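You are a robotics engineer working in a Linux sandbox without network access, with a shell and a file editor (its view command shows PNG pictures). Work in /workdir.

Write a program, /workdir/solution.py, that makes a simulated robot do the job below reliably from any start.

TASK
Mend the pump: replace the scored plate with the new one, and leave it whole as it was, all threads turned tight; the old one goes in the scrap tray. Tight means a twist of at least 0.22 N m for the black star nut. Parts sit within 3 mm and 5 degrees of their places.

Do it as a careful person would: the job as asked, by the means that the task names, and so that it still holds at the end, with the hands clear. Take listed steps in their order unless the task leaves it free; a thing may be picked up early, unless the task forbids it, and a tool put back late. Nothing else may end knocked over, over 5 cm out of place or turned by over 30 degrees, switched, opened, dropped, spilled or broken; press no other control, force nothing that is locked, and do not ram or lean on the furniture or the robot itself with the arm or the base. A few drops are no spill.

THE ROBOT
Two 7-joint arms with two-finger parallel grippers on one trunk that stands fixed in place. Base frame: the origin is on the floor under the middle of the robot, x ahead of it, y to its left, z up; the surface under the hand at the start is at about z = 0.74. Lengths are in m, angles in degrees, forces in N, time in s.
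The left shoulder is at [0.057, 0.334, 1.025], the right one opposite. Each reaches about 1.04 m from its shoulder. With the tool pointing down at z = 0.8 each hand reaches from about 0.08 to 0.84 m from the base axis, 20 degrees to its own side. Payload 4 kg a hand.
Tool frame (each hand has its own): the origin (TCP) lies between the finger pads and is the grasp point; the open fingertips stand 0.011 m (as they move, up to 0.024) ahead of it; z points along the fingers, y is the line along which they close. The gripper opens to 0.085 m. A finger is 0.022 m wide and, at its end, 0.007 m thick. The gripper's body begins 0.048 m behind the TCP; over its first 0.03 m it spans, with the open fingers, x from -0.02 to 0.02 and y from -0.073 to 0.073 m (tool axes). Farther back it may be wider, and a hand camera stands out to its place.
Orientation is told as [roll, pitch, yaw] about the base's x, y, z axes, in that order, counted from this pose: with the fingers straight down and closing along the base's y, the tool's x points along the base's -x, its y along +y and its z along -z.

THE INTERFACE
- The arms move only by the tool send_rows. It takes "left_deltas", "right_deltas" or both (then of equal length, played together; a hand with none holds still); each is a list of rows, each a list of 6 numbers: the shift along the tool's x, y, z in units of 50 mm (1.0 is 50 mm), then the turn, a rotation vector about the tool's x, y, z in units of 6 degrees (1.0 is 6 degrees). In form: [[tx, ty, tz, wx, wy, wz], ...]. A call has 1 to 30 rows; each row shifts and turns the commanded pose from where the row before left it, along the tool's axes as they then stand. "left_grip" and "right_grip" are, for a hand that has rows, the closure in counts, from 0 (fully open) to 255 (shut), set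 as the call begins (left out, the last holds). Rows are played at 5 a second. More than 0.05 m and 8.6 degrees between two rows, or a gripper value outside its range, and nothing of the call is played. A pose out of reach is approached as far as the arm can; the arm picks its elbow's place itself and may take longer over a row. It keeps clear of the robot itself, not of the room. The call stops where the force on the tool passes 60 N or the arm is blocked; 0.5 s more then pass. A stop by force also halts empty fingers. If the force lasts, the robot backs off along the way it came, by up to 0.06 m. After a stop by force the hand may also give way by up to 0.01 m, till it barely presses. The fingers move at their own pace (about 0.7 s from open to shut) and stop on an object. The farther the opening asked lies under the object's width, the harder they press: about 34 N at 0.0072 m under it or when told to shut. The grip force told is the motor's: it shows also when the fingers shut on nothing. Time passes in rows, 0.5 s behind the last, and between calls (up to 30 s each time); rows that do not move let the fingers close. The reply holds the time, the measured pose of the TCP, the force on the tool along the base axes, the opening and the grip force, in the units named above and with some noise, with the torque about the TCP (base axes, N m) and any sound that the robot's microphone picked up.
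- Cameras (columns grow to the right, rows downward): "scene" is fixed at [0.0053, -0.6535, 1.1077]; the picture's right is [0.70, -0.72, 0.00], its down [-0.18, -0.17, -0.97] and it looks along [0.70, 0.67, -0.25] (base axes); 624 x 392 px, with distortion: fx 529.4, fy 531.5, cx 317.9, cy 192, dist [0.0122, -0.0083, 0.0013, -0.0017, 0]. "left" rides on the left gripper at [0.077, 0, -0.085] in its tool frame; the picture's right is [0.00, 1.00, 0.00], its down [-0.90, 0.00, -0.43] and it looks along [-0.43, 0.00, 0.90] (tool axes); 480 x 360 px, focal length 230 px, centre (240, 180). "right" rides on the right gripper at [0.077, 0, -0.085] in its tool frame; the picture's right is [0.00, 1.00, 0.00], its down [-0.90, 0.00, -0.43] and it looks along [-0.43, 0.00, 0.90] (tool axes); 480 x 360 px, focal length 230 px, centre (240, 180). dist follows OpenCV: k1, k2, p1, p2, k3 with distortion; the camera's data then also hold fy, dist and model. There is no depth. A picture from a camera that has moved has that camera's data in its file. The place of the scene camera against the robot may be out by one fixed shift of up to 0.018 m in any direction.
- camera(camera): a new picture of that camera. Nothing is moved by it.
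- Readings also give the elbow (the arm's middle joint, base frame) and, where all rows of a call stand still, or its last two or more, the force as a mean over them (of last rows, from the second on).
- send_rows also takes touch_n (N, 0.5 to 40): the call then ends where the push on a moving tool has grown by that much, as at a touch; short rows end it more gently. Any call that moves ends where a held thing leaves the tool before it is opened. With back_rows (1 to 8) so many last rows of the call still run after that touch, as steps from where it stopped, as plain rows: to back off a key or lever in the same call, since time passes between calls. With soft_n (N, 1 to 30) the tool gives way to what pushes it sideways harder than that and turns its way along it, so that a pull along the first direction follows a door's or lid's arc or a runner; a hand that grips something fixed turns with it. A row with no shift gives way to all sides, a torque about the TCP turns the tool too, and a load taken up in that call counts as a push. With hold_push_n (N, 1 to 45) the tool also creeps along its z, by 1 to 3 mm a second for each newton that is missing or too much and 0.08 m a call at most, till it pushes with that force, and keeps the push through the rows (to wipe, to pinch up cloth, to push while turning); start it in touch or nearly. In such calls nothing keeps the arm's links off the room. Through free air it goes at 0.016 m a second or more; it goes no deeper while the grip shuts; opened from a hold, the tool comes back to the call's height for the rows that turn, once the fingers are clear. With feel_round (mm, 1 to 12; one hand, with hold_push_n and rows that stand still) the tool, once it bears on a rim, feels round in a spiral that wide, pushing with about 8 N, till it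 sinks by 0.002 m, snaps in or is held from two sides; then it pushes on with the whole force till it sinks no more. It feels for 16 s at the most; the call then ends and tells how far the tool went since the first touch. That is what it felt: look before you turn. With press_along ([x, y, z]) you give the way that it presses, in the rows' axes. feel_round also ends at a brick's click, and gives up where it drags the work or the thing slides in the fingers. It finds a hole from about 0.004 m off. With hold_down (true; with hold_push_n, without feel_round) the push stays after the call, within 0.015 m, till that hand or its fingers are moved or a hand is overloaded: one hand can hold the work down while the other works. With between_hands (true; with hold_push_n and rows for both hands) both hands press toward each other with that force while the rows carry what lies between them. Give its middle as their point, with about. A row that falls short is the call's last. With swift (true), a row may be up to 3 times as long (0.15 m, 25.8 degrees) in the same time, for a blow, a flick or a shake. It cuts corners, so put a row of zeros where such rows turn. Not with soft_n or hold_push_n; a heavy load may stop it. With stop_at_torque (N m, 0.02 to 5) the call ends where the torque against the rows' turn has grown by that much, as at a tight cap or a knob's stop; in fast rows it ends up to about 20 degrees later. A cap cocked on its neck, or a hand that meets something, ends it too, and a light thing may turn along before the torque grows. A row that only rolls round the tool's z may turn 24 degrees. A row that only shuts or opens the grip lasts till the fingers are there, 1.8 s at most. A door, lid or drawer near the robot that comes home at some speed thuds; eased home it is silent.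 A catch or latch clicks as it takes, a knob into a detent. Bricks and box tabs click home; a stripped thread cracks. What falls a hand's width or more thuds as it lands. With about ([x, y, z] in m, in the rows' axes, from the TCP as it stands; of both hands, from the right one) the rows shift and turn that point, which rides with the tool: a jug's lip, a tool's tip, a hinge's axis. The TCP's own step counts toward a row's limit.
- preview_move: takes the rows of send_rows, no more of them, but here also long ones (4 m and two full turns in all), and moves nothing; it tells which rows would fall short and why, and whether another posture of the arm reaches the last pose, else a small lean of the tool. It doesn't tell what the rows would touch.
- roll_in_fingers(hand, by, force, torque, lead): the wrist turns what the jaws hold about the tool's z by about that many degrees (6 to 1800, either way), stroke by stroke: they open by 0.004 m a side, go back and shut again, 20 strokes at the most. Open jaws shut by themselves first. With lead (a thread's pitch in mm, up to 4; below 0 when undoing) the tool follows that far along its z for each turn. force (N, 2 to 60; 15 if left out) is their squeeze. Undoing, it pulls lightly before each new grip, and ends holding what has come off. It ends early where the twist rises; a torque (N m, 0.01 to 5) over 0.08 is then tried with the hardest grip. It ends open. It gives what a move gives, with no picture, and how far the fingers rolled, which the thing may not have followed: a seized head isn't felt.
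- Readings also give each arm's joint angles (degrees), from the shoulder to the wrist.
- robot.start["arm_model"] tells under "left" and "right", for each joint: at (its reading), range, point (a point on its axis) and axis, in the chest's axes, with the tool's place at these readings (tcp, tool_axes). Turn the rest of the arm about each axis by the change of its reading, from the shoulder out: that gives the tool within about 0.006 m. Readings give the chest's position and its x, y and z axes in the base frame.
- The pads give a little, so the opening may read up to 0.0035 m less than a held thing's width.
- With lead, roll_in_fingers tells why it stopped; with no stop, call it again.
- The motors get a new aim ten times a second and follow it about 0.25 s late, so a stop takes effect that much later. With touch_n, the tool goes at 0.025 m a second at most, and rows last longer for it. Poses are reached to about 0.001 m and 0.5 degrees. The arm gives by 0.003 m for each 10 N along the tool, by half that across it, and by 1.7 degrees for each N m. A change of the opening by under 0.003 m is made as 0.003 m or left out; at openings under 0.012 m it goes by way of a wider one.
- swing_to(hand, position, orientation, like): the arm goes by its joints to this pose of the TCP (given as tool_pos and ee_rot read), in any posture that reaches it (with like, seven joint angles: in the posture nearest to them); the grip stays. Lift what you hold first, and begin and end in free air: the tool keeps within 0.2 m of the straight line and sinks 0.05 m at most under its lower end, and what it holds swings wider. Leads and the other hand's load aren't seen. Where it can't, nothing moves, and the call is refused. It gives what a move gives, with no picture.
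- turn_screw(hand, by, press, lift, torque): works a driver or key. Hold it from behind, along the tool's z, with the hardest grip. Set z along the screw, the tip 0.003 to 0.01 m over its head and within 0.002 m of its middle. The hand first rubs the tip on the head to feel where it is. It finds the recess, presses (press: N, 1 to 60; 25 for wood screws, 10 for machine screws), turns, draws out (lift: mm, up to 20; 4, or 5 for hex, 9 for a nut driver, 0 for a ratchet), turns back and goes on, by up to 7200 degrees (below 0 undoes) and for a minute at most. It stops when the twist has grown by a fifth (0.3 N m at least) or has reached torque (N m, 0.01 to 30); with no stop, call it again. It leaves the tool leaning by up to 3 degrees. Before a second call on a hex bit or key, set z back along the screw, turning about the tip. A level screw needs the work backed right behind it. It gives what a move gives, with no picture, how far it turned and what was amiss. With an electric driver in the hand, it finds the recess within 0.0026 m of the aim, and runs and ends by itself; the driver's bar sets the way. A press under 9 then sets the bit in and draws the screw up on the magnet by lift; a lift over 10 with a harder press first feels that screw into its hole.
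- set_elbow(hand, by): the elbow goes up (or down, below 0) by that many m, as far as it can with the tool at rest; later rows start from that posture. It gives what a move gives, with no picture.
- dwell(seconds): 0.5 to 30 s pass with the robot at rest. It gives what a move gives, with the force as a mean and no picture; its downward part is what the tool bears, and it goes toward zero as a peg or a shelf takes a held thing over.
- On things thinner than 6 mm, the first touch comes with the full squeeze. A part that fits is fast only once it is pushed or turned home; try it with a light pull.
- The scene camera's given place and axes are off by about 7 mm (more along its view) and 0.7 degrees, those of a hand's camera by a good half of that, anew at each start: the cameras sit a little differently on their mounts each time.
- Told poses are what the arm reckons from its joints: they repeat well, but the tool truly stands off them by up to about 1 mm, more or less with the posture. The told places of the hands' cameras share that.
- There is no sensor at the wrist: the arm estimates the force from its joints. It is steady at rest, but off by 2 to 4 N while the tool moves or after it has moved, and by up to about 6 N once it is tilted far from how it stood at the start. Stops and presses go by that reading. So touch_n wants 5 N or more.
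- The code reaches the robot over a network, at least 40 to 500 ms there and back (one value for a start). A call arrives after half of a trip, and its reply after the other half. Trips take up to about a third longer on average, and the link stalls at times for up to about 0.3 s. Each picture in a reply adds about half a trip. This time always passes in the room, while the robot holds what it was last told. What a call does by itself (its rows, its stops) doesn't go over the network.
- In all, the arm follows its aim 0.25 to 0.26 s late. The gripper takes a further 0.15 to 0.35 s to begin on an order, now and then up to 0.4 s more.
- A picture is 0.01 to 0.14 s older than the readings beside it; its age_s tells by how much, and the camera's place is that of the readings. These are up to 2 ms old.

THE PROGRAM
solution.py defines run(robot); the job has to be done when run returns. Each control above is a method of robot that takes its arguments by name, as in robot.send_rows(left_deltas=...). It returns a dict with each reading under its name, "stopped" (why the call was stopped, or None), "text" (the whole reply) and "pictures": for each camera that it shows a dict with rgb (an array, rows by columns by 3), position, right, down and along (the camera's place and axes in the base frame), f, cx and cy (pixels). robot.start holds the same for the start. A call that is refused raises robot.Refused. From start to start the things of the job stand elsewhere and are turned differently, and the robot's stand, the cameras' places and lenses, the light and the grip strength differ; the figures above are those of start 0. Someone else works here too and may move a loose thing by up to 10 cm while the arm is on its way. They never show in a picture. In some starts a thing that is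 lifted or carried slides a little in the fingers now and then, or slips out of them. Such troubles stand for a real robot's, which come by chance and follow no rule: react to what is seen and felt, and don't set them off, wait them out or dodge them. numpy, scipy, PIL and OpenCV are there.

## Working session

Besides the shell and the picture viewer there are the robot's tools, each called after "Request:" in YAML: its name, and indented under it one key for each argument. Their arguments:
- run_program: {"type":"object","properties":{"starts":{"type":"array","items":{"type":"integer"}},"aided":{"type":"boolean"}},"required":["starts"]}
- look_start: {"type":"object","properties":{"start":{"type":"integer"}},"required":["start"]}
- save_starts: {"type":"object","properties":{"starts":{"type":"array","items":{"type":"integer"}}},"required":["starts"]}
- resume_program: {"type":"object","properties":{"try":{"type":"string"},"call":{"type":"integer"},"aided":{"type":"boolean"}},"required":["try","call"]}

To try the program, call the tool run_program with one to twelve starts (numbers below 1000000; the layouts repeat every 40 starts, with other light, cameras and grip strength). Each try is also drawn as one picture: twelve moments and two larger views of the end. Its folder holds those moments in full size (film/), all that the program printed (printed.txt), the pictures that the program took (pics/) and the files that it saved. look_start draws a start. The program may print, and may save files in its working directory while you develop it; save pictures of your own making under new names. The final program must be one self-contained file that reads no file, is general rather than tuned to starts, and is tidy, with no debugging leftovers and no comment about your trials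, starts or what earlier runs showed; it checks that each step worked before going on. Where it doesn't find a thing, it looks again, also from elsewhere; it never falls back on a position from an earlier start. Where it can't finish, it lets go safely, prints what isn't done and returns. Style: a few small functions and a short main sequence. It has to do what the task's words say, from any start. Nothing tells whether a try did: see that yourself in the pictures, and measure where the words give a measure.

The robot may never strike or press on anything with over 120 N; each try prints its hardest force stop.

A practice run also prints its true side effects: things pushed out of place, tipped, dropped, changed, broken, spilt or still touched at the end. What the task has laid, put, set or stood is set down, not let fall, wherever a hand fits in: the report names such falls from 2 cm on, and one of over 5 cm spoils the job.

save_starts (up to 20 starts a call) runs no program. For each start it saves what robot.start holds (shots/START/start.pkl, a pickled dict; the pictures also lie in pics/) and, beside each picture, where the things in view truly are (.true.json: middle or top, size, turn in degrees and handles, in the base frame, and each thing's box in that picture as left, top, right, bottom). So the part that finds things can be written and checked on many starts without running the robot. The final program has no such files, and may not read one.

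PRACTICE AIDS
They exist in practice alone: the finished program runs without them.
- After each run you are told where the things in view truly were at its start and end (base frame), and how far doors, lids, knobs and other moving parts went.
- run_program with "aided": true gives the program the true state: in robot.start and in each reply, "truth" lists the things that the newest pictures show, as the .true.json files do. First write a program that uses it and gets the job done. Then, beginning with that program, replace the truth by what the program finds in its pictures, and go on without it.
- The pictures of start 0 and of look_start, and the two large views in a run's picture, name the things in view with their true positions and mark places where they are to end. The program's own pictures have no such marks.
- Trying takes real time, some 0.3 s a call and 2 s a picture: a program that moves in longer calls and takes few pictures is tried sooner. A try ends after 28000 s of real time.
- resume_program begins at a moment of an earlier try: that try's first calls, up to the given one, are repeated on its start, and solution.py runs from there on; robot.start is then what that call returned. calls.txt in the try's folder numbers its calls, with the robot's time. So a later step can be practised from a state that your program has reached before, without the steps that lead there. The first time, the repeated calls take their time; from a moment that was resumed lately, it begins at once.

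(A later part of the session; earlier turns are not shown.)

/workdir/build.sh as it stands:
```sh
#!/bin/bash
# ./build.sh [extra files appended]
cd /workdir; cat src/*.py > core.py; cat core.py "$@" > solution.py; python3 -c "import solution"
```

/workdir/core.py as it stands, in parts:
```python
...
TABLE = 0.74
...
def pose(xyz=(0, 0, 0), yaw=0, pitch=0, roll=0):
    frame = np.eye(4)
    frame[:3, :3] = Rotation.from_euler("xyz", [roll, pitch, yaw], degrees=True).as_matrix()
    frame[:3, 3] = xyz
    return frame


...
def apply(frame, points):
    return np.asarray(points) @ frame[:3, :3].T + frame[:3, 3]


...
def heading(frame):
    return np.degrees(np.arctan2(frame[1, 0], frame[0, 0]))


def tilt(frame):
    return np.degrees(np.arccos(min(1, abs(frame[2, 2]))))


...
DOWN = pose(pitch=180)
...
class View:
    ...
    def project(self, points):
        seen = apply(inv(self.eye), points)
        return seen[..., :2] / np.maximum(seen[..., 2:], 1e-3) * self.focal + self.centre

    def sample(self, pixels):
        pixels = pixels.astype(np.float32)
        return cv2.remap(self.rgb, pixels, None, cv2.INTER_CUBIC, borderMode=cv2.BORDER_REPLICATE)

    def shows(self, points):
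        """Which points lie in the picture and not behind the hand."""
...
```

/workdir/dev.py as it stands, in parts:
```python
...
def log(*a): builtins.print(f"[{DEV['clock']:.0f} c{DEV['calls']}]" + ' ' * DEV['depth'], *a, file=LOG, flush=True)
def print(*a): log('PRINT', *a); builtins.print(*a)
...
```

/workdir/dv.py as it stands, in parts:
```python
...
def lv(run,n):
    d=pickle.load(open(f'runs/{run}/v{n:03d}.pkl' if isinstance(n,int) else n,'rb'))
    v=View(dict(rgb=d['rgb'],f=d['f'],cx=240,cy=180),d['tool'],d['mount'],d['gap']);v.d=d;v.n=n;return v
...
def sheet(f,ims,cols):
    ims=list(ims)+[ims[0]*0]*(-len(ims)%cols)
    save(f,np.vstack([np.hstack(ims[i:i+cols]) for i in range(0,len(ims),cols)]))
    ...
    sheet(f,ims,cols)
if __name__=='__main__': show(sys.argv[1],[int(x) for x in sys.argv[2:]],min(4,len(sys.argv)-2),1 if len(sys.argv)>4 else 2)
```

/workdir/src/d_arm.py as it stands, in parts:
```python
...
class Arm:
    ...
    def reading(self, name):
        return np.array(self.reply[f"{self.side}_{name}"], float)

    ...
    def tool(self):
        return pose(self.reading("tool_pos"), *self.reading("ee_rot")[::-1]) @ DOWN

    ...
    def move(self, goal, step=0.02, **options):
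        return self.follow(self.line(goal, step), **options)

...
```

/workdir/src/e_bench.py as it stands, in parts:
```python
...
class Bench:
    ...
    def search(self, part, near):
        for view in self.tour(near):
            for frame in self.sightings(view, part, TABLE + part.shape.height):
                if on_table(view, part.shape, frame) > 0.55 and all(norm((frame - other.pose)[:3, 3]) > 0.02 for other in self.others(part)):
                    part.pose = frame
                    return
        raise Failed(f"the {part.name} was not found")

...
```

```bash
cd /workdir && cat > lg.sh <<'EOF'
#!/bin/bash
sed -e "s/, 'stopped in row.*//; s/\[ */[/g; s/\([^] ]\)  */\1 /g; s/; the commanded pose.*//; s/stopped in row [0-9]* //" runs/$1/log.txt | grep -v "changed by as much" | cut -c1-${2:-170}
EOF
./lg.sh 012_start2 | tail -16 | head -13; echo; ./lg.sh 012_start23 | grep -A8 "handle clear"; echo;  ./lg.sh 012_start30 | grep -A6 "handle clear"; echo;  ./lg.sh 012_start11 | grep -A14 "handle new"; echo; ./lg.sh 012_start21 | grep -A14 "handle new"; echo; ./lg.sh 012_start14 | grep -A14 "handle new"
```

```text
[565 c86] handle clear cover left <lambda>
[565 c86]  pick left [640.2 19.9 854.3] y-90.0 t0.0
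[571 c88]     * set_elbow {'hand': 'left', 'by': 0.3} {}
[578 c94]   > fit clear cover v[12, 13] sure1.27 sh0.70 w-0.08 [640. 19.8 855.3] y-90.1 t0.0 err[-0. -0.2 0.3]
[590 c101]  > pick gap 54.0
[592 c102]    * send_rows {} {'stopped': '(left hand): the held thing left the tool
[592 c102]  !! travel Lost('it slipped out of the fingers')
[592 c102]  search clear cover
[604 c106]   > fit clear cover v[14] sure1.37 sh0.76 w-0.18 [550.9 0.4 752. ] y90.8 t0.0 err[0.9 -0.6 0. ]
[604 c106]   > fit clear cover v[14] sure0.89 sh0.49 w-0.13 [610.7 35.5 752. ] y91.1 t0.0 err[60.7 34.5 0. ]
[604 c106]   > fit clear cover v[14] sure0.96 sh0.53 w-0.11 [610.7 -45.5 752. ] y87.3 t0.0 err[60.7 -46.5 0. ]
[604 c106]  > search [550.9 0.4 752. ] y90.8 t0.0 err[0.9 -0.6 0. ]
[604 c106]  pick left [550.9 0.4 752. ] y90.8 t0.0

[579 c90] handle clear cover right <lambda>
[579 c90]  pick right [690.1 -29.6 854.5] y-89.9 t0.0
[588 c97]   > fit clear cover v[12, 13] sure0.37 sh0.20 w-0.18 [697.9 -27.9 856.2] y-90.2 t0.0 err[7.9 2.1 1.2]
[588 c97]   !! pick Lost('it is not where it was')
[588 c97]  search clear cover
[593 c100]   > fit clear cover v[14] sure1.19 sh0.65 w-0.02 [643.8 246.3 752. ] y168.4 t0.0 err[-46.2 276.3 -103. ]
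[593 c100]   > fit clear cover v[14] sure1.00 sh0.55 w0.20 [676.3 -25.6 752. ] y89.9 t0.0 err[-13.7 4.4 -103. ]
[593 c100]   > fit clear cover v[14] sure0.97 sh0.53 w-0.15 [658.7 -94.9 752. ] y90.3 t0.0 err[-31.3 -64.9 -103. ]
[593 c100]  > search [676.3 -25.6 752. ] y89.9 t0.0 err[-13.7 4.4 -103. ]

[597 c88] handle clear cover right <lambda>
[597 c88]  pick right [690.2 -79.7 854.9] y-90.2 t0.0
[605 c95]   > fit clear cover v[12, 13] sure0.55 sh0.30 w-0.11 [694.9 -80.1 855.7] y82.6 t0.0 err[4.9 -0.1 0.7]
[605 c95]   !! pick Lost('it is not where it was')
[605 c95]  search clear cover
[610 c98]   > fit clear cover v[14] sure1.40 sh0.77 w0.05 [615. 175.9 752. ] y14.8 t0.0 err[-75. 255.9 -103. ]
[610 c98]   > fit clear cover v[14] sure1.01 sh0.55 w0.03 [999.6 -222. 752. ] y168.7 t0.0 err[309.6 -142. -103. ]

[768 c238] handle new plate left seat
[768 c238]  pick left [645. 199.8 750. ] y19.8 t0.0
[781 c246]   > fit new plate v[43, 44] sure1.69 sh0.93 w0.04 [643.3 200.7 751.9] y20.0 t0.0 err[-0.7 -1.3 1.9]
[790 c253]  > pick gap 53.9
[794 c256]  > fit new plate v[45] sure1.65 sh0.91 w0.04 [640.2 20.4 887.4] y89.8 t0.1 err[0.2 -1.6 1.4]
[794 c256]  > look_in_hand True gap 53.9 [-0.2 0.1 -13.5] y0.1 t0.0
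[800 c260]  > lower above 36.5 off [0.1 0. ] yaw 0.0 F [-0.9 -0.6 1.4]
[806 c261]    * send_rows {'hold_push_n': 10, 'feel_round': 2.5} {'stopped': '(left hand): it sank and bears again, or is held from two sides
[815 c270]  > fit new plate v[46, 47] sure1.28 sh0.71 w0.05 [640.1 18.3 826.3] y89.8 t0.0 err[0.1 -1.7 1.3]
[815 c270]  > seat False
[815 c270]  pick left [640.1 18.3 826.3] y89.8 t0.0
[822 c277]   > fit new plate v[48, 49] sure1.27 sh0.70 w0.05 [640.2 18.4 826.5] y89.9 t0.0 err[0.2 -1.6 1.5]
[832 c284]  > pick gap 53.9
[834 c287]  > fit new plate v[50] sure1.77 sh0.97 w0.04 [639.7 19.2 887.5] y89.9 t0.0 err[-0.3 -0.8 1.5]
[834 c287]  > look_in_hand True gap 53.9 [-0. 0.1 -12.1] y0.2 t0.4

[826 c259] handle new plate left seat
[826 c259]  pick left [631.8 385.9 750. ] y120.4 t0.0
[841 c267]   > fit new plate v[46, 47] sure1.59 sh0.87 w0.02 [630.8 386.2 750.3] y120.3 t0.0 err[-1.2 0.2 0.3]
[851 c274]  > pick gap 54.0
[855 c277]  > fit new plate v[48] sure1.74 sh0.96 w0.01 [690.3 121.5 886.9] y90.0 t0.4 err[-0.7 0.5 -0.1]
[855 c277]  > look_in_hand True gap 54.0 [-0.3 0. -12.9] y0.1 t0.5
[863 c281]  > lower above 4.3 off [-0.1 0.2] yaw -0.2 F [-1.2 -0.7 -0.6]
[880 c282]    * send_rows {'hold_push_n': 10, 'feel_round': 2.5} {'the left tool went since the first touch': [-0.0004, 0.0002, -0.0012]}
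[897 c283]    * send_rows {'hold_push_n': 10, 'feel_round': 2.5} {'the left tool went since the first touch': [0.0, 0.0004, -0.0005]}
[914 c284]    * send_rows {'hold_push_n': 10, 'feel_round': 2.5} {'the left tool went since the first touch': [-0.0009, -0.001, -0.0004]}
[924 c293]  > fit new plate v[49, 50] sure1.30 sh0.71 w0.02 [688.8 120.5 824.9] y90.0 t0.0 err[-0.2 0.5 -0.1]
[924 c293]  > seat False
[924 c293]  pick left [688.8 120.5 824.9] y90.0 t0.0
[931 c300]   > fit new plate v[51, 52] sure1.22 sh0.67 w0.02 [688.9 120.4 824.9] y89.9 t0.0 err[-0.1 0.4 -0.1]
[942 c307]  > pick gap 54.0

[924 c243] handle new plate right seat
[924 c243]  pick left [723.6 89.7 750. ] y166.4 t0.0
[942 c249]     * set_elbow {'hand': 'left', 'by': 0.3} {}
[945 c252]   > fit new plate v[43, 44] sure1.50 sh0.83 w0.07 [722.2 90.9 749.7] y166.6 t0.0 err[0.2 -0.1 -0.3]
[956 c257]   !! pick Lost('the fingers met something')
[956 c257]  search new plate
[961 c260]   > fit new plate v[45] sure1.77 sh0.97 w0.04 [722.9 89.8 750. ] y166.6 t0.0 err[0.9 -1.2 0. ]
[961 c260]  > search [722.9 89.8 750. ] y166.6 t0.0 err[0.9 -1.2 0. ]
[961 c260]  pick left [722.9 89.8 750. ] y166.6 t0.0
[974 c267]   > fit new plate v[46, 47] sure1.69 sh0.93 w0.07 [722.1 90.7 749.8] y166.6 t0.0 err[0.1 -0.3 -0.2]
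[985 c272]   !! pick Lost('the fingers met something')
[985 c272]  search new plate
[990 c275]   > fit new plate v[48] sure1.77 sh0.97 w0.04 [723.4 89.8 750. ] y166.6 t0.0 err[1.4 -1.2 0. ]
[990 c275]   > fit new plate v[48] sure0.92 sh0.51 w0.09 [989. -98.8 750. ] y169.4 t0.0 err[267. -189.8 0. ]
[990 c275]  > search [723.4 89.8 750. ] y166.6 t0.0 err[1.4 -1.2 0. ]
```

```bash
cd /workdir && for s in 0 2 3 4 11 13 14 15 21 23 30 31; do echo "== $s"; ./lg.sh 012_start$s 130 | grep "!!\|heard\|set_elbow\|False\|held thing" | cut -c1-120 | head -14; done
```

```text
== 0
[2 c1]   * set_elbow {'hand': 'left', 'by': 0.3} {}
[18 c12]   * set_elbow {'hand': 'right', 'by': 0.3} {}
[338 c75]    * set_elbow {'hand': 'left', 'by': 0.3} {}
[359 c86]     * set_elbow {'hand': 'left', 'by': 0.3} {}
[592 c101]    * set_elbow {'hand': 'left', 'by': 0.3} {}
[718 c178]     * set_elbow {'hand': 'left', 'by': 0.3} {}
== 2
[299 c55]    * set_elbow {'hand': 'left', 'by': 0.3} {}
[553 c80]    * set_elbow {'hand': 'left', 'by': 0.3} {}
[571 c88]     * set_elbow {'hand': 'left', 'by': 0.3} {}
[592 c102]    * send_rows {} {'stopped': '(left hand): the held thing left the tool
[592 c102]  !! travel Lost('it slipped out of the fingers')
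[623 c114]   !! travel Failed('the left hand could not get where it had to')
== 3
[299 c55]    * set_elbow {'hand': 'left', 'by': 0.3} {}
[315 c63]     * set_elbow {'hand': 'left', 'by': 0.3} {}
[551 c81]    * set_elbow {'hand': 'left', 'by': 0.3} {}
[586 c102]    * send_rows {} {'stopped': '(left hand): the held thing left the tool
[586 c102]  !! travel Lost('it slipped out of the fingers')
[597 c107]     * set_elbow {'hand': 'left', 'by': 0.3} {}
[945 c324]    * send_rows {} {'stopped': '(left hand): the held thing left the tool
[945 c324]  !! travel Lost('it slipped out of the fingers')
[1002 c364]   !! pick Lost('it is not where it was')
[1159 c452]  > seat False
[1426 c508]   !! pick Lost('it is not where it was')
[1454 c528]  > look_in_hand False gap 33.5 [-0.4 0.2 -9.4] y-0.1 t0.2
[1777 c545]  > seat False
[1818 c562]    * set_elbow {'hand': 'left', 'by': 0.3} {}
== 4
[308 c57]    * set_elbow {'hand': 'left', 'by': 0.3} {}
[323 c65]     * set_elbow {'hand': 'left', 'by': 0.3} {}
[731 c180]   * set_elbow {'hand': 'left', 'by': 0.3} {}
[879 c270]   !! travel Failed('the right hand could not get where it had to')
== 11
[13 c11]   * set_elbow {'hand': 'right', 'by': 0.3} {}
[292 c56]    * set_elbow {'hand': 'left', 'by': 0.3} {}
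[540 c81]    * set_elbow {'hand': 'left', 'by': 0.3} {}
[556 c89]     * set_elbow {'hand': 'left', 'by': 0.3} {}
[681 c178]   * set_elbow {'hand': 'left', 'by': 0.3} {}
[815 c270]  > seat False
[855 c301]  > seat False
[890 c331]  > seat False
[930 c362]  > seat False
[970 c393]  > seat False
[1012 c424]  > seat False
[1049 c454]  > seat False
[1090 c485]  > seat False
[1090 c485]  !! handle Failed('the new plate could not be put in its place')
== 13
[34 c24]   * set_elbow {'hand': 'right', 'by': 0.3} {}
[307 c58]    * set_elbow {'hand': 'left', 'by': 0.3} {}
[321 c66]     * set_elbow {'hand': 'left', 'by': 0.3} {}
[716 c181]   * set_elbow {'hand': 'left', 'by': 0.3} {}
[858 c271]   !! travel Failed('the right hand could not get where it had to')
== 14
[20 c11]   * set_elbow {'hand': 'right', 'by': 0.3} {}
[613 c84]    * set_elbow {'hand': 'left', 'by': 0.3} {}
[633 c92]     * set_elbow {'hand': 'left', 'by': 0.3} {}
[848 c202]   * set_elbow {'hand': 'right', 'by': 0.3} {}
[942 c249]     * set_elbow {'hand': 'left', 'by': 0.3} {}
[956 c257]   !! pick Lost('the fingers met something')
[985 c272]   !! pick Lost('the fingers met something')
[1014 c287]   !! pick Lost('the fingers met something')
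[1043 c302]   !! pick Lost('the fingers met something')
[1073 c317]   !! pick Lost('the fingers met something')
[1103 c332]   !! pick Lost('the fingers met something')
[1132 c347]   !! pick Lost('the fingers met something')
[1160 c362]   !! pick Lost('the fingers met something')
[1166 c365]  !! handle Failed('the new plate could not be put in its place')
== 15
[293 c55]    * set_elbow {'hand': 'left', 'by': 0.3} {}
[309 c63]     * set_elbow {'hand': 'left', 'by': 0.3} {}
[544 c81]    * set_elbow {'hand': 'left', 'by': 0.3} {}
[606 c122]  !! travel Lost('it slipped out of the fingers')
[607 c123]     * send_rows {} {'stopped': '(left hand): the held thing left the tool
[718 c199]   * set_elbow {'hand': 'left', 'by': 0.3} {}
== 21
[3 c1]   * set_elbow {'hand': 'left', 'by': 0.3} {}
[297 c56]    * set_elbow {'hand': 'left', 'by': 0.3} {}
[314 c64]     * set_elbow {'hand': 'left', 'by': 0.3} {}
[552 c82]    * set_elbow {'hand': 'left', 'by': 0.3} {}
[924 c293]  > seat False
[965 c324]  > seat False
[1013 c355]  > seat False
[1038 c375]    * send_rows {'touch_n': 8} {'stopped': '(left hand): the held thing left the tool
[1038 c375]  !! lower Lost('it slipped out of the fingers')
[1119 c412]   !! search Failed('the new plate was not found')
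== 23
[14 c11]   * set_elbow {'hand': 'right', 'by': 0.3} {}
[304 c58]    * set_elbow {'hand': 'left', 'by': 0.3} {}
[319 c66]     * set_elbow {'hand': 'left', 'by': 0.3} {}
[588 c97]   !! pick Lost('it is not where it was')
[605 c105]   !! travel Failed('the right hand could not get where it had to')
== 30
[15 c11]   * set_elbow {'hand': 'right', 'by': 0.3} {}
[605 c95]   !! pick Lost('it is not where it was')
[645 c115]   !! travel Failed('the right hand could not get where it had to')
== 31
[291 c55]    * set_elbow {'hand': 'left', 'by': 0.3} {}
[538 c80]    * set_elbow {'hand': 'left', 'by': 0.3} {}
[650 c157]     * set_elbow {'hand': 'left', 'by': 0.3} {}
[819 c266]   !! pick Lost('it is not where it was')
```

```bash
cd /workdir && ./lg.sh 012_start3 150 | grep -v "set_elbow\|sure0\.\|> pick\|> park" | awk '/^\[586 c102\]/{f=1} f' | grep -n "" | sed -n '1,7p' | cut -d: -f2-; echo ...; ./lg.sh 012_start3 150 | grep -v "set_elbow\|sure0\.\|> pick\|> park" | awk -F'[][ ]' '$2>=925' | grep -v "fit star nut v\[[0-9]*\] sure1.[0-2]" | head -64; echo; ./lg.sh 012_start15 150 | awk -F'[][ ]' '$2>=590 && $2<640' 
```

```text
[586 c102]    * send_rows {} {'stopped': '(left hand): the held thing left the tool
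[586 c102]  !! travel Lost('it slipped out of the fingers')
[586 c102]  search clear cover
[591 c105]   > fit clear cover v[14] sure1.67 sh0.92 w-0.12 [534.9 188.8 752. ] y80.5 t0.0 err[2.9 0.8 0. ]
[591 c105]  > search [534.9 188.8 752. ] y80.5 t0.0 err[2.9 0.8 0. ]
[591 c105]  pick left [534.9 188.8 752. ] y80.5 t0.0
[605 c113]   > fit clear cover v[15, 16] sure1.62 sh0.89 w-0.13 [532. 188.8 752.5] y80.6 t0.0 err[0. 0.8 0.5]
...
[933 c316]   > fit rotor v[54, 55] sure1.58 sh0.87 w-1.10 [480. 401.1 757.6] y89.9 t0.0 err[-0. 0.1 0.1]
[945 c324]    * send_rows {} {'stopped': '(left hand): the held thing left the tool
[945 c324]  !! travel Lost('it slipped out of the fingers')
[945 c324]  search rotor
[950 c327]   > fit rotor v[56] sure1.78 sh0.98 w-0.88 [502.5 369.6 757. ] y0.3 t0.0 err[2.5 0.6 -0.5]
[950 c327]  > search [502.5 369.6 757. ] y0.3 t0.0 err[2.5 0.6 -0.5]
[950 c327]  pick left [502.5 369.6 757. ] y0.3 t0.0
[960 c334]   > fit rotor v[57, 58] sure1.46 sh0.80 w-1.11 [499.5 369.8 757.5] y0.0 t0.0 err[-0.5 0.8 0. ]
[976 c344]  > fit rotor v[59] sure1.59 sh0.87 w-1.01 [689. 87.2 874.3] y45.3 t0.4 err[0. 0.2 -0.2]
[976 c344]  > look_in_hand True gap 31.2 [-1.2 -0.1 -8.4] y-0.2 t0.2
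[983 c348]  > lower above 0.3 off [-0.2 -0.5] yaw -0.1 F [1.4 -0.9 1.6]
[993 c357]  > fit rotor v[60, 61] sure1.51 sh0.83 w-1.13 [690.6 87.9 842.2] y45.1 t0.0 err[0.6 0.9 -0.3]
[993 c357]  > seat True
[993 c357] handle rotor left seat
[993 c357]  pick left [580.2 319.9 757. ] y89.9 t0.0
[1002 c364]   !! pick Lost('it is not where it was')
[1002 c364]  search rotor
[1008 c367]   > fit rotor v[64] sure1.76 sh0.97 w-1.02 [655.3 306.6 757. ] y1.9 t0.0 err[3.3 0.6 -0.5]
[1008 c367]  > search [655.3 306.6 757. ] y1.9 t0.0 err[3.3 0.6 -0.5]
[1008 c367]  pick left [655.3 306.6 757. ] y1.9 t0.0
[1018 c374]   > fit rotor v[65, 66] sure1.46 sh0.80 w-1.09 [652.3 307.2 756.9] y1.6 t0.0 err[0.3 1.2 -0.6]
[1033 c384]  > fit rotor v[67] sure1.52 sh0.84 w-0.78 [689. 52.8 873.5] y89.8 t1.5 err[0. -0.2 -0. ]
[1033 c384]  > look_in_hand True gap 31.2 [-1. -0. -7.9] y-0.3 t1.4
[1039 c388]  > lower above 0.8 off [0. -0.3] yaw -0.3 F [-0.1 -1.5 0.8]
[1050 c397]  > fit rotor v[68, 69] sure1.43 sh0.79 w-1.08 [689.9 54.5 841.9] y89.9 t0.0 err[-0.1 0.5 -0.6]
[1050 c397]  > seat True
[1050 c397] handle rotor housing left seat
[1050 c397]  pick left [460.4 -21. 758. ] y90.2 t0.0
[1059 c404]   > fit rotor housing v[70, 71] sure1.35 sh0.74 w0.05 [460.5 -20.3 757.9] y90.0 t0.0 err[-0.5 0.7 -0.1]
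[1074 c414]  > fit rotor housing v[72] sure1.60 sh0.88 w0.06 [688.5 70.8 897. ] y90.6 t1.0 err[-0.5 -0.2 0. ]
[1074 c414]  > look_in_hand True gap 54.1 [-1.4 0. -4.8] y0.2 t1.0
[1082 c418]  > lower above 1.0 off [-0.1 -0.2] yaw 0.2 F [-0.1 -1.3 -3.1]
[1092 c427]  > fit rotor housing v[73, 74] sure1.49 sh0.82 w0.06 [689.8 71.4 843.4] y90.1 t0.0 err[-0.2 0.4 0.4]
[1092 c427]  > seat True
[1092 c427] handle clear cover left seat
[1092 c427]  pick left [380.3 280.1 752. ] y90.4 t0.0
[1102 c434]   > fit clear cover v[75, 76] sure1.55 sh0.85 w-0.13 [380.1 281.4 752.6] y90.4 t0.0 err[0.1 1.4 0.6]
[1118 c444]  > fit clear cover v[77] sure1.08 sh0.59 w-0.13 [691.7 66. 889.1] y90.9 t0.3 err[0.7 -4. 4.1]
[1118 c444]  > look_in_hand True gap 54.1 [-4.7 -1. -10.7] y0.8 t0.3
[1124 c448]  > lower above 24.8 off [0.4 -0.7] yaw 0.3 F [0.4 0.7 0.8]
[1131 c449]    * send_rows {'hold_push_n': 10, 'feel_round': 2.5} {'stopped': '(left hand): it sank and bears again, or is held from two sides
[1139 c450]    * send_rows {'hold_push_n': 10, 'feel_round': 2.5} {'stopped': '(left hand): it sank and bears again, or is held from two sides
[1157 c451]    * send_rows {'hold_push_n': 10, 'feel_round': 2.5} {'the left tool went since the first touch': [0.0006, -0.0007, -0.001]}
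[1159 c452]  > seat False
[1161 c455]  > fit clear cover v[78] sure1.52 sh0.83 w-0.15 [689.2 73.2 888. ] y89.7 t0.8 err[0.2 -0.8 1. ] TRUETILT 1
[1161 c455]  > look_in_hand True gap 54.1 [-2.4 0. -12.6] y0.5 t1.0
[1167 c459]  > lower above 22.0 off [0.2 0.5] yaw 0.1 F [-0.7 -0.8 -1.7]
[1173 c460]    * send_rows {'hold_push_n': 10, 'feel_round': 2.5} {'stopped': '(left hand): it sank and bears again, or is held from two sides
[1183 c469]  > fit clear cover v[79, 80] sure1.17 sh0.65 w-0.09 [689.9 70.8 855.7] y89.6 t0.0 err[-0.1 0.8 0.7]
[1183 c469]  > seat True
[1183 c469] handle star nut left seat
[1183 c469]  pick left [460.4 139.9 756. ] y90.5 t0.0
[1192 c476]   > fit star nut v[81, 82] sure1.31 sh0.72 w-0.01 [460.6 140.4 755.2] y90.8 t0.0 err[-0.4 1.4 -0.8]
[1208 c486]  > look_in_hand True gap 32.8 [-0.3 0. -8.9] y0.5 t0.9
[1213 c490]  > lower above 6.7 off [-0.4 -0.5] yaw -0.2 F [-0.9 -1. 0.9]
[1276 c491]    * roll_in_fingers {'hand': 'left', 'by': 1800, 'lead': 1, 'force': 20, 'torque': 0.4} {'fingers rolled': 780.0, 'strokes': 5}
[1337 c492]    * roll_in_fingers {'hand': 'left', 'by': 1800, 'lead': 1, 'force': 20, 'torque': 0.4} {'fingers rolled': 720.0, 'strokes': 5}
[1407 c493]    * roll_in_fingers {'hand': 'left', 'by': 1800, 'lead': 1, 'force': 20, 'torque': 0.4} {'stopped': 'the twist at the wrist rose to the t
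[1416 c501]  > fit star nut v[84, 85] sure1.25 sh0.69 w0.01 [690.3 20.9 870. ] y83.8 t0.0 err[0.3 0.9 -1. ]
[1416 c501]  > seat True
[1416 c501] handle star nut left seat
[1416 c501]  pick left [500.7 239.4 756. ] y90.3 t0.0
[1426 c508]   !! pick Lost('it is not where it was')
[1426 c508]  search star nut

[592 c114]   > fit rotor housing v[15, 16] sure1.54 sh0.85 w-0.01 [689.8 70. 843. ] y-90.2 t0.0 err[-0.2 0. -0. ]
[603 c121]  > pick gap 54.1
[606 c122]  !! travel Lost('it slipped out of the fingers')
[606 c122]  search rotor housing
[607 c123]     * send_rows {} {'stopped': '(left hand): the held thing left the tool
[618 c128]   > fit rotor housing v[17] sure1.79 sh0.99 w-0.02 [462.9 -21.1 758. ] y91.2 t0.0 err[1.9 -2.1 0. ]
[618 c128]  > search [462.9 -21.1 758. ] y91.2 t0.0 err[1.9 -2.1 0. ]
[618 c128]  pick left [462.9 -21.1 758. ] y91.2 t0.0
[633 c136]   > fit rotor housing v[18, 19] sure1.72 sh0.95 w-0.01 [460.9 -19.2 758. ] y91.3 t0.0 err[-0.1 -0.2 0. ]
```

```bash
cd /workdir && ./lg.sh 012_start3 150 | grep -v "set_elbow\|sure0\.\|> pick\|> park" | awk -F'[][ ]' '$2>=1426' | head -40; grep -h "thud\|heard" runs/012_start*/log.txt | head -3 | cut -c1-400; python3 dv.py 012_start3 77 78 90 91; sed -n 1,3p runs/012_start2/calls.txt | cut -c1-200;  sed -n 107,116p runs/012_start2/calls.txt | cut -c1-200
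```

```text
[1426 c508]   !! pick Lost('it is not where it was')
[1426 c508]  search star nut
[1431 c511]   > fit star nut v[88] sure1.16 sh0.64 w-0.04 [467.8 251. 756. ] y50.6 t0.0 err[1.8 2. -0. ] TRUETILT 180
[1431 c511]  > search [467.8 251. 756. ] y50.6 t0.0 err[1.8 2. -0. ] TRUETILT 180
[1431 c511]  pick left [467.8 251. 756. ] y50.6 t0.0
[1439 c518]   > fit star nut v[89, 90] sure1.17 sh0.64 w-0.00 [466.1 249.7 751.6] y52.1 t0.0 err[0.1 0.7 -4.4] TRUETILT 180
[1454 c528]  > look_in_hand False gap 33.5 [-0.4 0.2 -9.4] y-0.1 t0.2
[1460 c532]  > lower above -1.3 off [0.1 -0.1] yaw -0.1 F [0.1 -1.5 0.1]
[1523 c533]    * roll_in_fingers {'hand': 'left', 'by': 1800, 'lead': 1, 'force': 20, 'torque': 0.4} {'fingers rolled': 790.0, 'strokes': 5}
[1584 c534]    * roll_in_fingers {'hand': 'left', 'by': 1800, 'lead': 1, 'force': 20, 'torque': 0.4} {'fingers rolled': 720.0, 'strokes': 5}
[1644 c535]    * roll_in_fingers {'hand': 'left', 'by': 1800, 'lead': 1, 'force': 20, 'torque': 0.4} {'fingers rolled': 720.0, 'strokes': 5}
[1705 c536]    * roll_in_fingers {'hand': 'left', 'by': 1800, 'lead': 1, 'force': 20, 'torque': 0.4} {'fingers rolled': 720.0, 'strokes': 5}
[1766 c537]    * roll_in_fingers {'hand': 'left', 'by': 1800, 'lead': 1, 'force': 20, 'torque': 0.4} {'fingers rolled': 720.0, 'strokes': 5}
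[1777 c545]  > fit star nut v[92, 93] sure1.12 sh0.61 w-0.00 [690.3 120.4 865.9] y92.4 t0.0 err[0.3 0.4 -5.1] TRUETILT 180
[1777 c545]  > seat False
[1777 c545]  pick left [690.3 120.4 865.9] y92.4 t0.0
[1785 c552]   > fit star nut v[94, 95] sure1.25 sh0.69 w-0.00 [689.9 120.6 865.1] y91.9 t0.0 err[-0.1 0.6 -5.9] TRUETILT 180
[1803 c557]     * roll_in_fingers {'hand': 'left', 'by': -1800, 'lead': -1, 'force': 30} {'stopped': 'it has come off its thread and is still held', '
[1823 c565]  > look_in_hand False gap 32.8 [0.8 0.5 -11. ] y0.1 t0.1
[1829 c569]  > lower above -2.9 off [0.1 0.1] yaw -0.3 F [2.1 -0.2 0.9]
[1891 c570]    * roll_in_fingers {'hand': 'left', 'by': 1800, 'lead': 1, 'force': 20, 'torque': 0.4} {'fingers rolled': 790.0, 'strokes': 5}
[1952 c571]    * roll_in_fingers {'hand': 'left', 'by': 1800, 'lead': 1, 'force': 20, 'torque': 0.4} {'fingers rolled': 720.0, 'strokes': 5}
[2012 c572]    * roll_in_fingers {'hand': 'left', 'by': 1800, 'lead': 1, 'force': 20, 'torque': 0.4} {'fingers rolled': 720.0, 'strokes': 5}
[2074 c573]    * roll_in_fingers {'hand': 'left', 'by': 1800, 'lead': 1, 'force': 20, 'torque': 0.4} {'fingers rolled': 720.0, 'strokes': 5}
[2134 c574]    * roll_in_fingers {'hand': 'left', 'by': 1800, 'lead': 1, 'force': 20, 'torque': 0.4} {'fingers rolled': 720.0, 'strokes': 5}
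[2145 c582]  > fit star nut v[97, 98] sure1.10 sh0.60 w0.00 [690.5 120.8 865.8] y102.9 t0.0 err[0.5 0.8 -5.2] TRUETILT 180
[2145 c582]  > seat False
[2145 c582]  pick left [690.5 120.8 865.8] y102.9 t0.0
[2152 c589]   > fit star nut v[99, 100] sure1.21 sh0.66 w0.01 [690.4 120.6 865.5] y103.2 t0.0 err[0.4 0.6 -5.5] TRUETILT 180
[2171 c594]     * roll_in_fingers {'hand': 'left', 'by': -1800, 'lead': -1, 'force': 30} {'stopped': 'it has come off its thread and is still held', '
[2190 c602]  > look_in_hand False gap 33.5 [0.3 0.6 -10.6] y-0.1 t0.3
[2196 c606]  > lower above -2.4 off [-0.2 -0.1] yaw 0.1 F [-1.7 -0.6 5.6]
[2258 c607]    * roll_in_fingers {'hand': 'left', 'by': 1800, 'lead': 1, 'force': 20, 'torque': 0.4} {'fingers rolled': 790.0, 'strokes': 5}
[2320 c608]    * roll_in_fingers {'hand': 'left', 'by': 1800, 'lead': 1, 'force': 20, 'torque': 0.4} {'fingers rolled': 720.0, 'strokes': 5}
[2381 c609]    * roll_in_fingers {'hand': 'left', 'by': 1800, 'lead': 1, 'force': 20, 'torque': 0.4} {'fingers rolled': 720.0, 'strokes': 5}
[2441 c610]    * roll_in_fingers {'hand': 'left', 'by': 1800, 'lead': 1, 'force': 20, 'torque': 0.4} {'fingers rolled': 720.0, 'strokes': 5}
[2502 c611]    * roll_in_fingers {'hand': 'left', 'by': 1800, 'lead': 1, 'force': 20, 'torque': 0.4} {'fingers rolled': 720.0, 'strokes': 5}
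[2513 c619]  > fit star nut v[102, 103] sure1.09 sh0.60 w0.01 [690.1 121.4 865.8] y67.8 t0.0 err[0.1 0.4 -5.2] TRUETILT 180
[2513 c619]  > seat False
[2513 c619]  pick left [690.1 121.4 865.8] y67.8 t0.0
1 3.9 s send_rows
2 5.3 s send_rows
3 6.5 s send_rows
107 607.6 s send_rows
108 611.6 s send_rows
109 616.0 s send_rows
110 617.1 s send_rows
111 617.3 s camera
112 619.3 s send_rows
113 621.0 s send_rows
114 622.8 s send_rows
115 627.7 s send_rows
116 629.0 s send_rows
```

View /workdir/v/a.png

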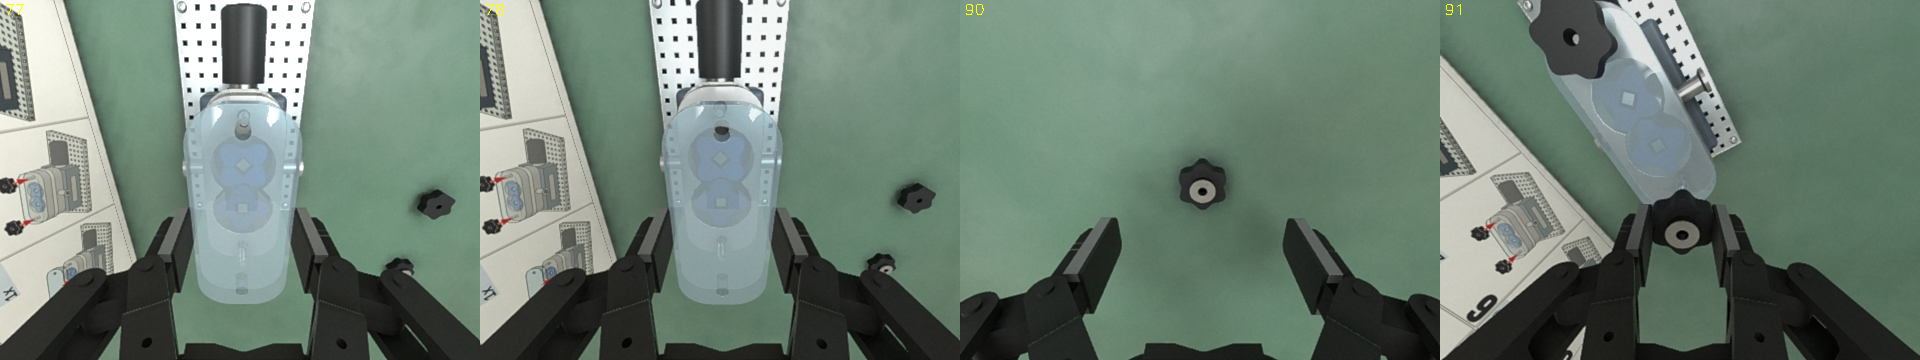

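```bash
cd /workdir
grep -h "look_in_hand" runs/012_start*/log.txt | sed 's/\[ */[/g' | python3 -c "
import sys,re
for l in sys.stdin:
    m=re.search(r'gap ([\d.]+) \[(.*)\] y(\S+) t(\S+)',l); v=[float(x) for x in m.group(2).split()]
    if abs(v[0])>2 or abs(v[1])>.9 or abs(float(m.group(3)))>1.5 or float(m.group(4))>1.6 or 'False' in l: print(' '.join(l.split()))
" | head -30
python3 - <<'EOF'
from dv import *
v=lv('012_start2',15); print(v.tool[:3,3],heading(v.tool@DOWN),tilt(v.tool))
EOF
cat > t5.py <<'EOF'
def run(robot):
    b=Bench(robot);a=b.arms[0]
    builtins.print(a.tool[:3,3]*1e3,a.reading('joint angles'),a.reading('elbow')*1e3)
    g=pose((0.551,0.0,0.803),90.8)@DOWN
    a.move(g);builtins.print(a.reply['text'][:900])
EOF
./build.sh dev.py t5.py
```

```text
[344 c78] > look_in_hand True gap 32.0 [-1.8 -0.1 -9.7] y5.9 t1.2
[598 c104] > look_in_hand True gap 32.0 [-2.3 0. -8.8] y4.9 t1.9
[298 c59] > look_in_hand True gap 31.9 [0.1 -0.1 -9.6] y5.4 t0.7
[546 c84] > look_in_hand True gap 31.9 [0.6 -0. -10.2] y6.5 t0.5
[312 c61] > look_in_hand True gap 32.0 [3.5 0. -9.7] y6.0 t1.5
[576 c87] > look_in_hand True gap 32.0 [1.8 0. -9. ] y-5.9 t1.2
[353 c61] > look_in_hand True gap 31.9 [-0.3 -0.1 -9.7] y-5.4 t1.6
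[620 c87] > look_in_hand True gap 31.9 [-0.1 0. -9.5] y5.0 t0.9
[299 c58] > look_in_hand True gap 32.3 [-0.7 -0.2 -9.3] y5.9 t0.5
[549 c84] > look_in_hand True gap 32.0 [1. -0.1 -9.4] y5.2 t0.3
[305 c58] > look_in_hand True gap 31.8 [0.9 -0.1 -8.9] y5.4 t0.4
[559 c83] > look_in_hand True gap 31.8 [1.5 -0.1 -9.3] y5.9 t1.4
[303 c59] > look_in_hand True gap 32.4 [-1. 0.1 -9.5] y5.3 t0.9
[558 c85] > look_in_hand True gap 32.0 [-0. -0. -9.1] y6.0 t0.1
[310 c61] > look_in_hand True gap 31.8 [-1.6 0.1 -9.5] y6.0 t1.5
[574 c87] > look_in_hand True gap 31.8 [-1.4 -0.2 -10. ] y-5.5 t1.9
[305 c58] > look_in_hand True gap 32.0 [0.9 -0.1 -9.7] y5.4 t1.4
[557 c84] > look_in_hand True gap 32.0 [0.1 -0.1 -8.5] y5.5 t1.0
[1118 c444] > look_in_hand True gap 54.1 [-4.7 -1. -10.7] y0.8 t0.3
[1161 c455] > look_in_hand True gap 54.1 [-2.4 0. -12.6] y0.5 t1.0
[1454 c528] > look_in_hand False gap 33.5 [-0.4 0.2 -9.4] y-0.1 t0.2
[1823 c565] > look_in_hand False gap 32.8 [0.8 0.5 -11. ] y0.1 t0.1
[2190 c602] > look_in_hand False gap 33.5 [0.3 0.6 -10.6] y-0.1 t0.3
[2558 c639] > look_in_hand True gap 32.0 [-0.5 -0.1 -10.9] y5.2 t0.4
[331 c61] > look_in_hand True gap 31.9 [0.4 -0. -9.7] y-5.3 t0.3
[591 c85] > look_in_hand True gap 31.9 [0.5 -0. -9.5] y-6.1 t0.2
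[296 c58] > look_in_hand True gap 32.4 [-0.1 -0. -9.6] y4.7 t0.3
[543 c83] > look_in_hand True gap 32.4 [-1.6 -0.1 -9.2] y5.8 t0.8
[313 c60] > look_in_hand True gap 32.0 [-0.7 -0.1 -10. ] y5.5 t1.4
[582 c86] > look_in_hand True gap 32.0 [0.6 -0.1 -9.7] y-5.5 t0.2
[0.51 0.03 0.84] 90.90000000000002 0.3162276215233868
```

Request:
resume_program:
  try: "012_start2"
  call: 111
  aided: true

```text
start 2: the program ran to its end; ended at 619 s after 1 calls; force stops 0; side effects: pump ring is still touched; picture: runs/013_start2/film.png
truly, at the start (base frame, m): new plate middle [0.62, 0.239, 0.745], turned 157.0 degrees; blue rotor middle [0.64, 0.037, 0.834], turned -90.0 degrees; blue rotor middle [0.64, 0.003, 0.834], turned -45.0 degrees; steel rotor housing middle [0.64, 0.02, 0.834], turned -90.0 degrees; clear pump cover middle [0.64, 0.02, 0.849], turned -90.0 degrees; black star nut middle [0.64, 0.07, 0.863], turned -90.0 degrees; black star nut middle [0.64, -0.03, 0.863], turned -90.0 degrees; scored plate middle [0.64, 0.02, 0.82], turned -90.0 degrees; pump scrap top [0.588, -0.231, 0.744], turned -124.0 degrees; scrap tray middle [0.588, -0.231, 0.755], turned -124.0 degrees
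truly, at the end (base frame, m): new plate middle [0.62, 0.239, 0.745], turned 157.0 degrees; blue rotor middle [0.64, 0.037, 0.834], turned -90.0 degrees; blue rotor middle [0.64, 0.003, 0.834], turned -45.0 degrees; steel rotor housing middle [0.64, 0.02, 0.834], turned -90.0 degrees; clear pump cover middle [0.55, 0.001, 0.746], turned -89.0 degrees; black star nut middle [0.46, 0.139, 0.748], turned 121.0 degrees; scored plate middle [0.64, 0.02, 0.82], turned -90.0 degrees; pump scrap top [0.588, -0.231, 0.744], turned -124.0 degrees; scrap tray middle [0.588, -0.231, 0.755], turned -124.0 degrees; batter pump leaflet middle [0.889, 0.073, 0.873], turned -93.0 degrees
[508.7  28.3 841.4] [ 25.9  43.9 -14.   82.2  11.9  55.6  46.2] [ 324.   207.8 1329. ]
clock: 618.9
left_tool_pos: [0.545, 0.0016, 0.8097]
left_ee_rot: [-1.3, 0.3, 91.5]
left_wrist_force: [-19.1, 11.7, 17.3]
left_wrist_torque: [-0.62, -1.23, 0.48]
left_finger_gap: 0.0851
left_gripper_force: 0.1
left_joint angles: [27.6, 50.6, -12.8, 74.5, 12.7, 55.0, 45.6]
left_elbow: [0.35, 0.1851, 1.2929]
right_tool_pos: [0.3591, -0.3897, 0.8701]
right_ee_rot: [0.1, -0.2, -24.8]
right_wrist_force: [-0.6, 0.6, 0.0]
right_wrist_torque: [-0.03, -0.16, 0.12]
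right_finger_gap: 0.0851
right_gripper_force: 0.0
right_joint angles: [-26.7, 17.1, -18.5, 126.5, 8.7, 37.5, 157.3]
right_elbow: [0.1659, -0.39, 1.4281]
left joints allow a turn about the tool's z of: [150.0, -260.0]
chest position: [-0.0008, 0.0001, 1.0249]
chest axes: [[1.0, 0.0, 0.0008], [0.0, 1.0, -0.0002], [-0.0008, 0.0002, 1.0]]
```

```bash
cd /workdir && cat > t6.py <<'EOF'
from dv import *
def tour(run):
    vs=[lv(run,f) for f in sorted(glob.glob(f'runs/{run}/v*.pkl'))]
    return [v for v in vs if v.d.get('tag')=='tour']
if __name__=='__main__':
  ims=[]
  for run in ('012_start4','012_start31'):
    xs=np.arange(1.15,0.1,-0.002);ys=np.arange(0.8,-0.8,-0.002)
    Y,X=np.meshgrid(ys,xs);G=np.dstack([X,Y,0*X+TABLE])
    out=np.zeros(G.shape,np.float32);best=np.full(X.shape,1e9)
    for v in tour(run):
        d=norm(G-v.eye[:3,3],axis=2)+1e9*~v.shows(G)*2+1e9*2*(apply(inv(v.eye),G)[...,2]<0.01)
        m=d<best;out[m]=v.sample(v.project(G))[m];best[m]=d[m]
    out=out.clip(0,255).astype(np.uint8)
    for x in np.arange(.2,1.11,.1): cv2.putText(out,'%.1f'%x,(0,int((1.15-x)/.002)+4),0,.4,(255,255,0))
    for y in np.arange(-.7,.71,.1): cv2.putText(out,'%.1f'%y,(int((.8-y)/.002)-10,520),0,.4,(255,255,0))
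    ims.append(out)
  sheet('v/a.png',ims,2)
EOF
python3 t6.py
```

```text
(no output)
```

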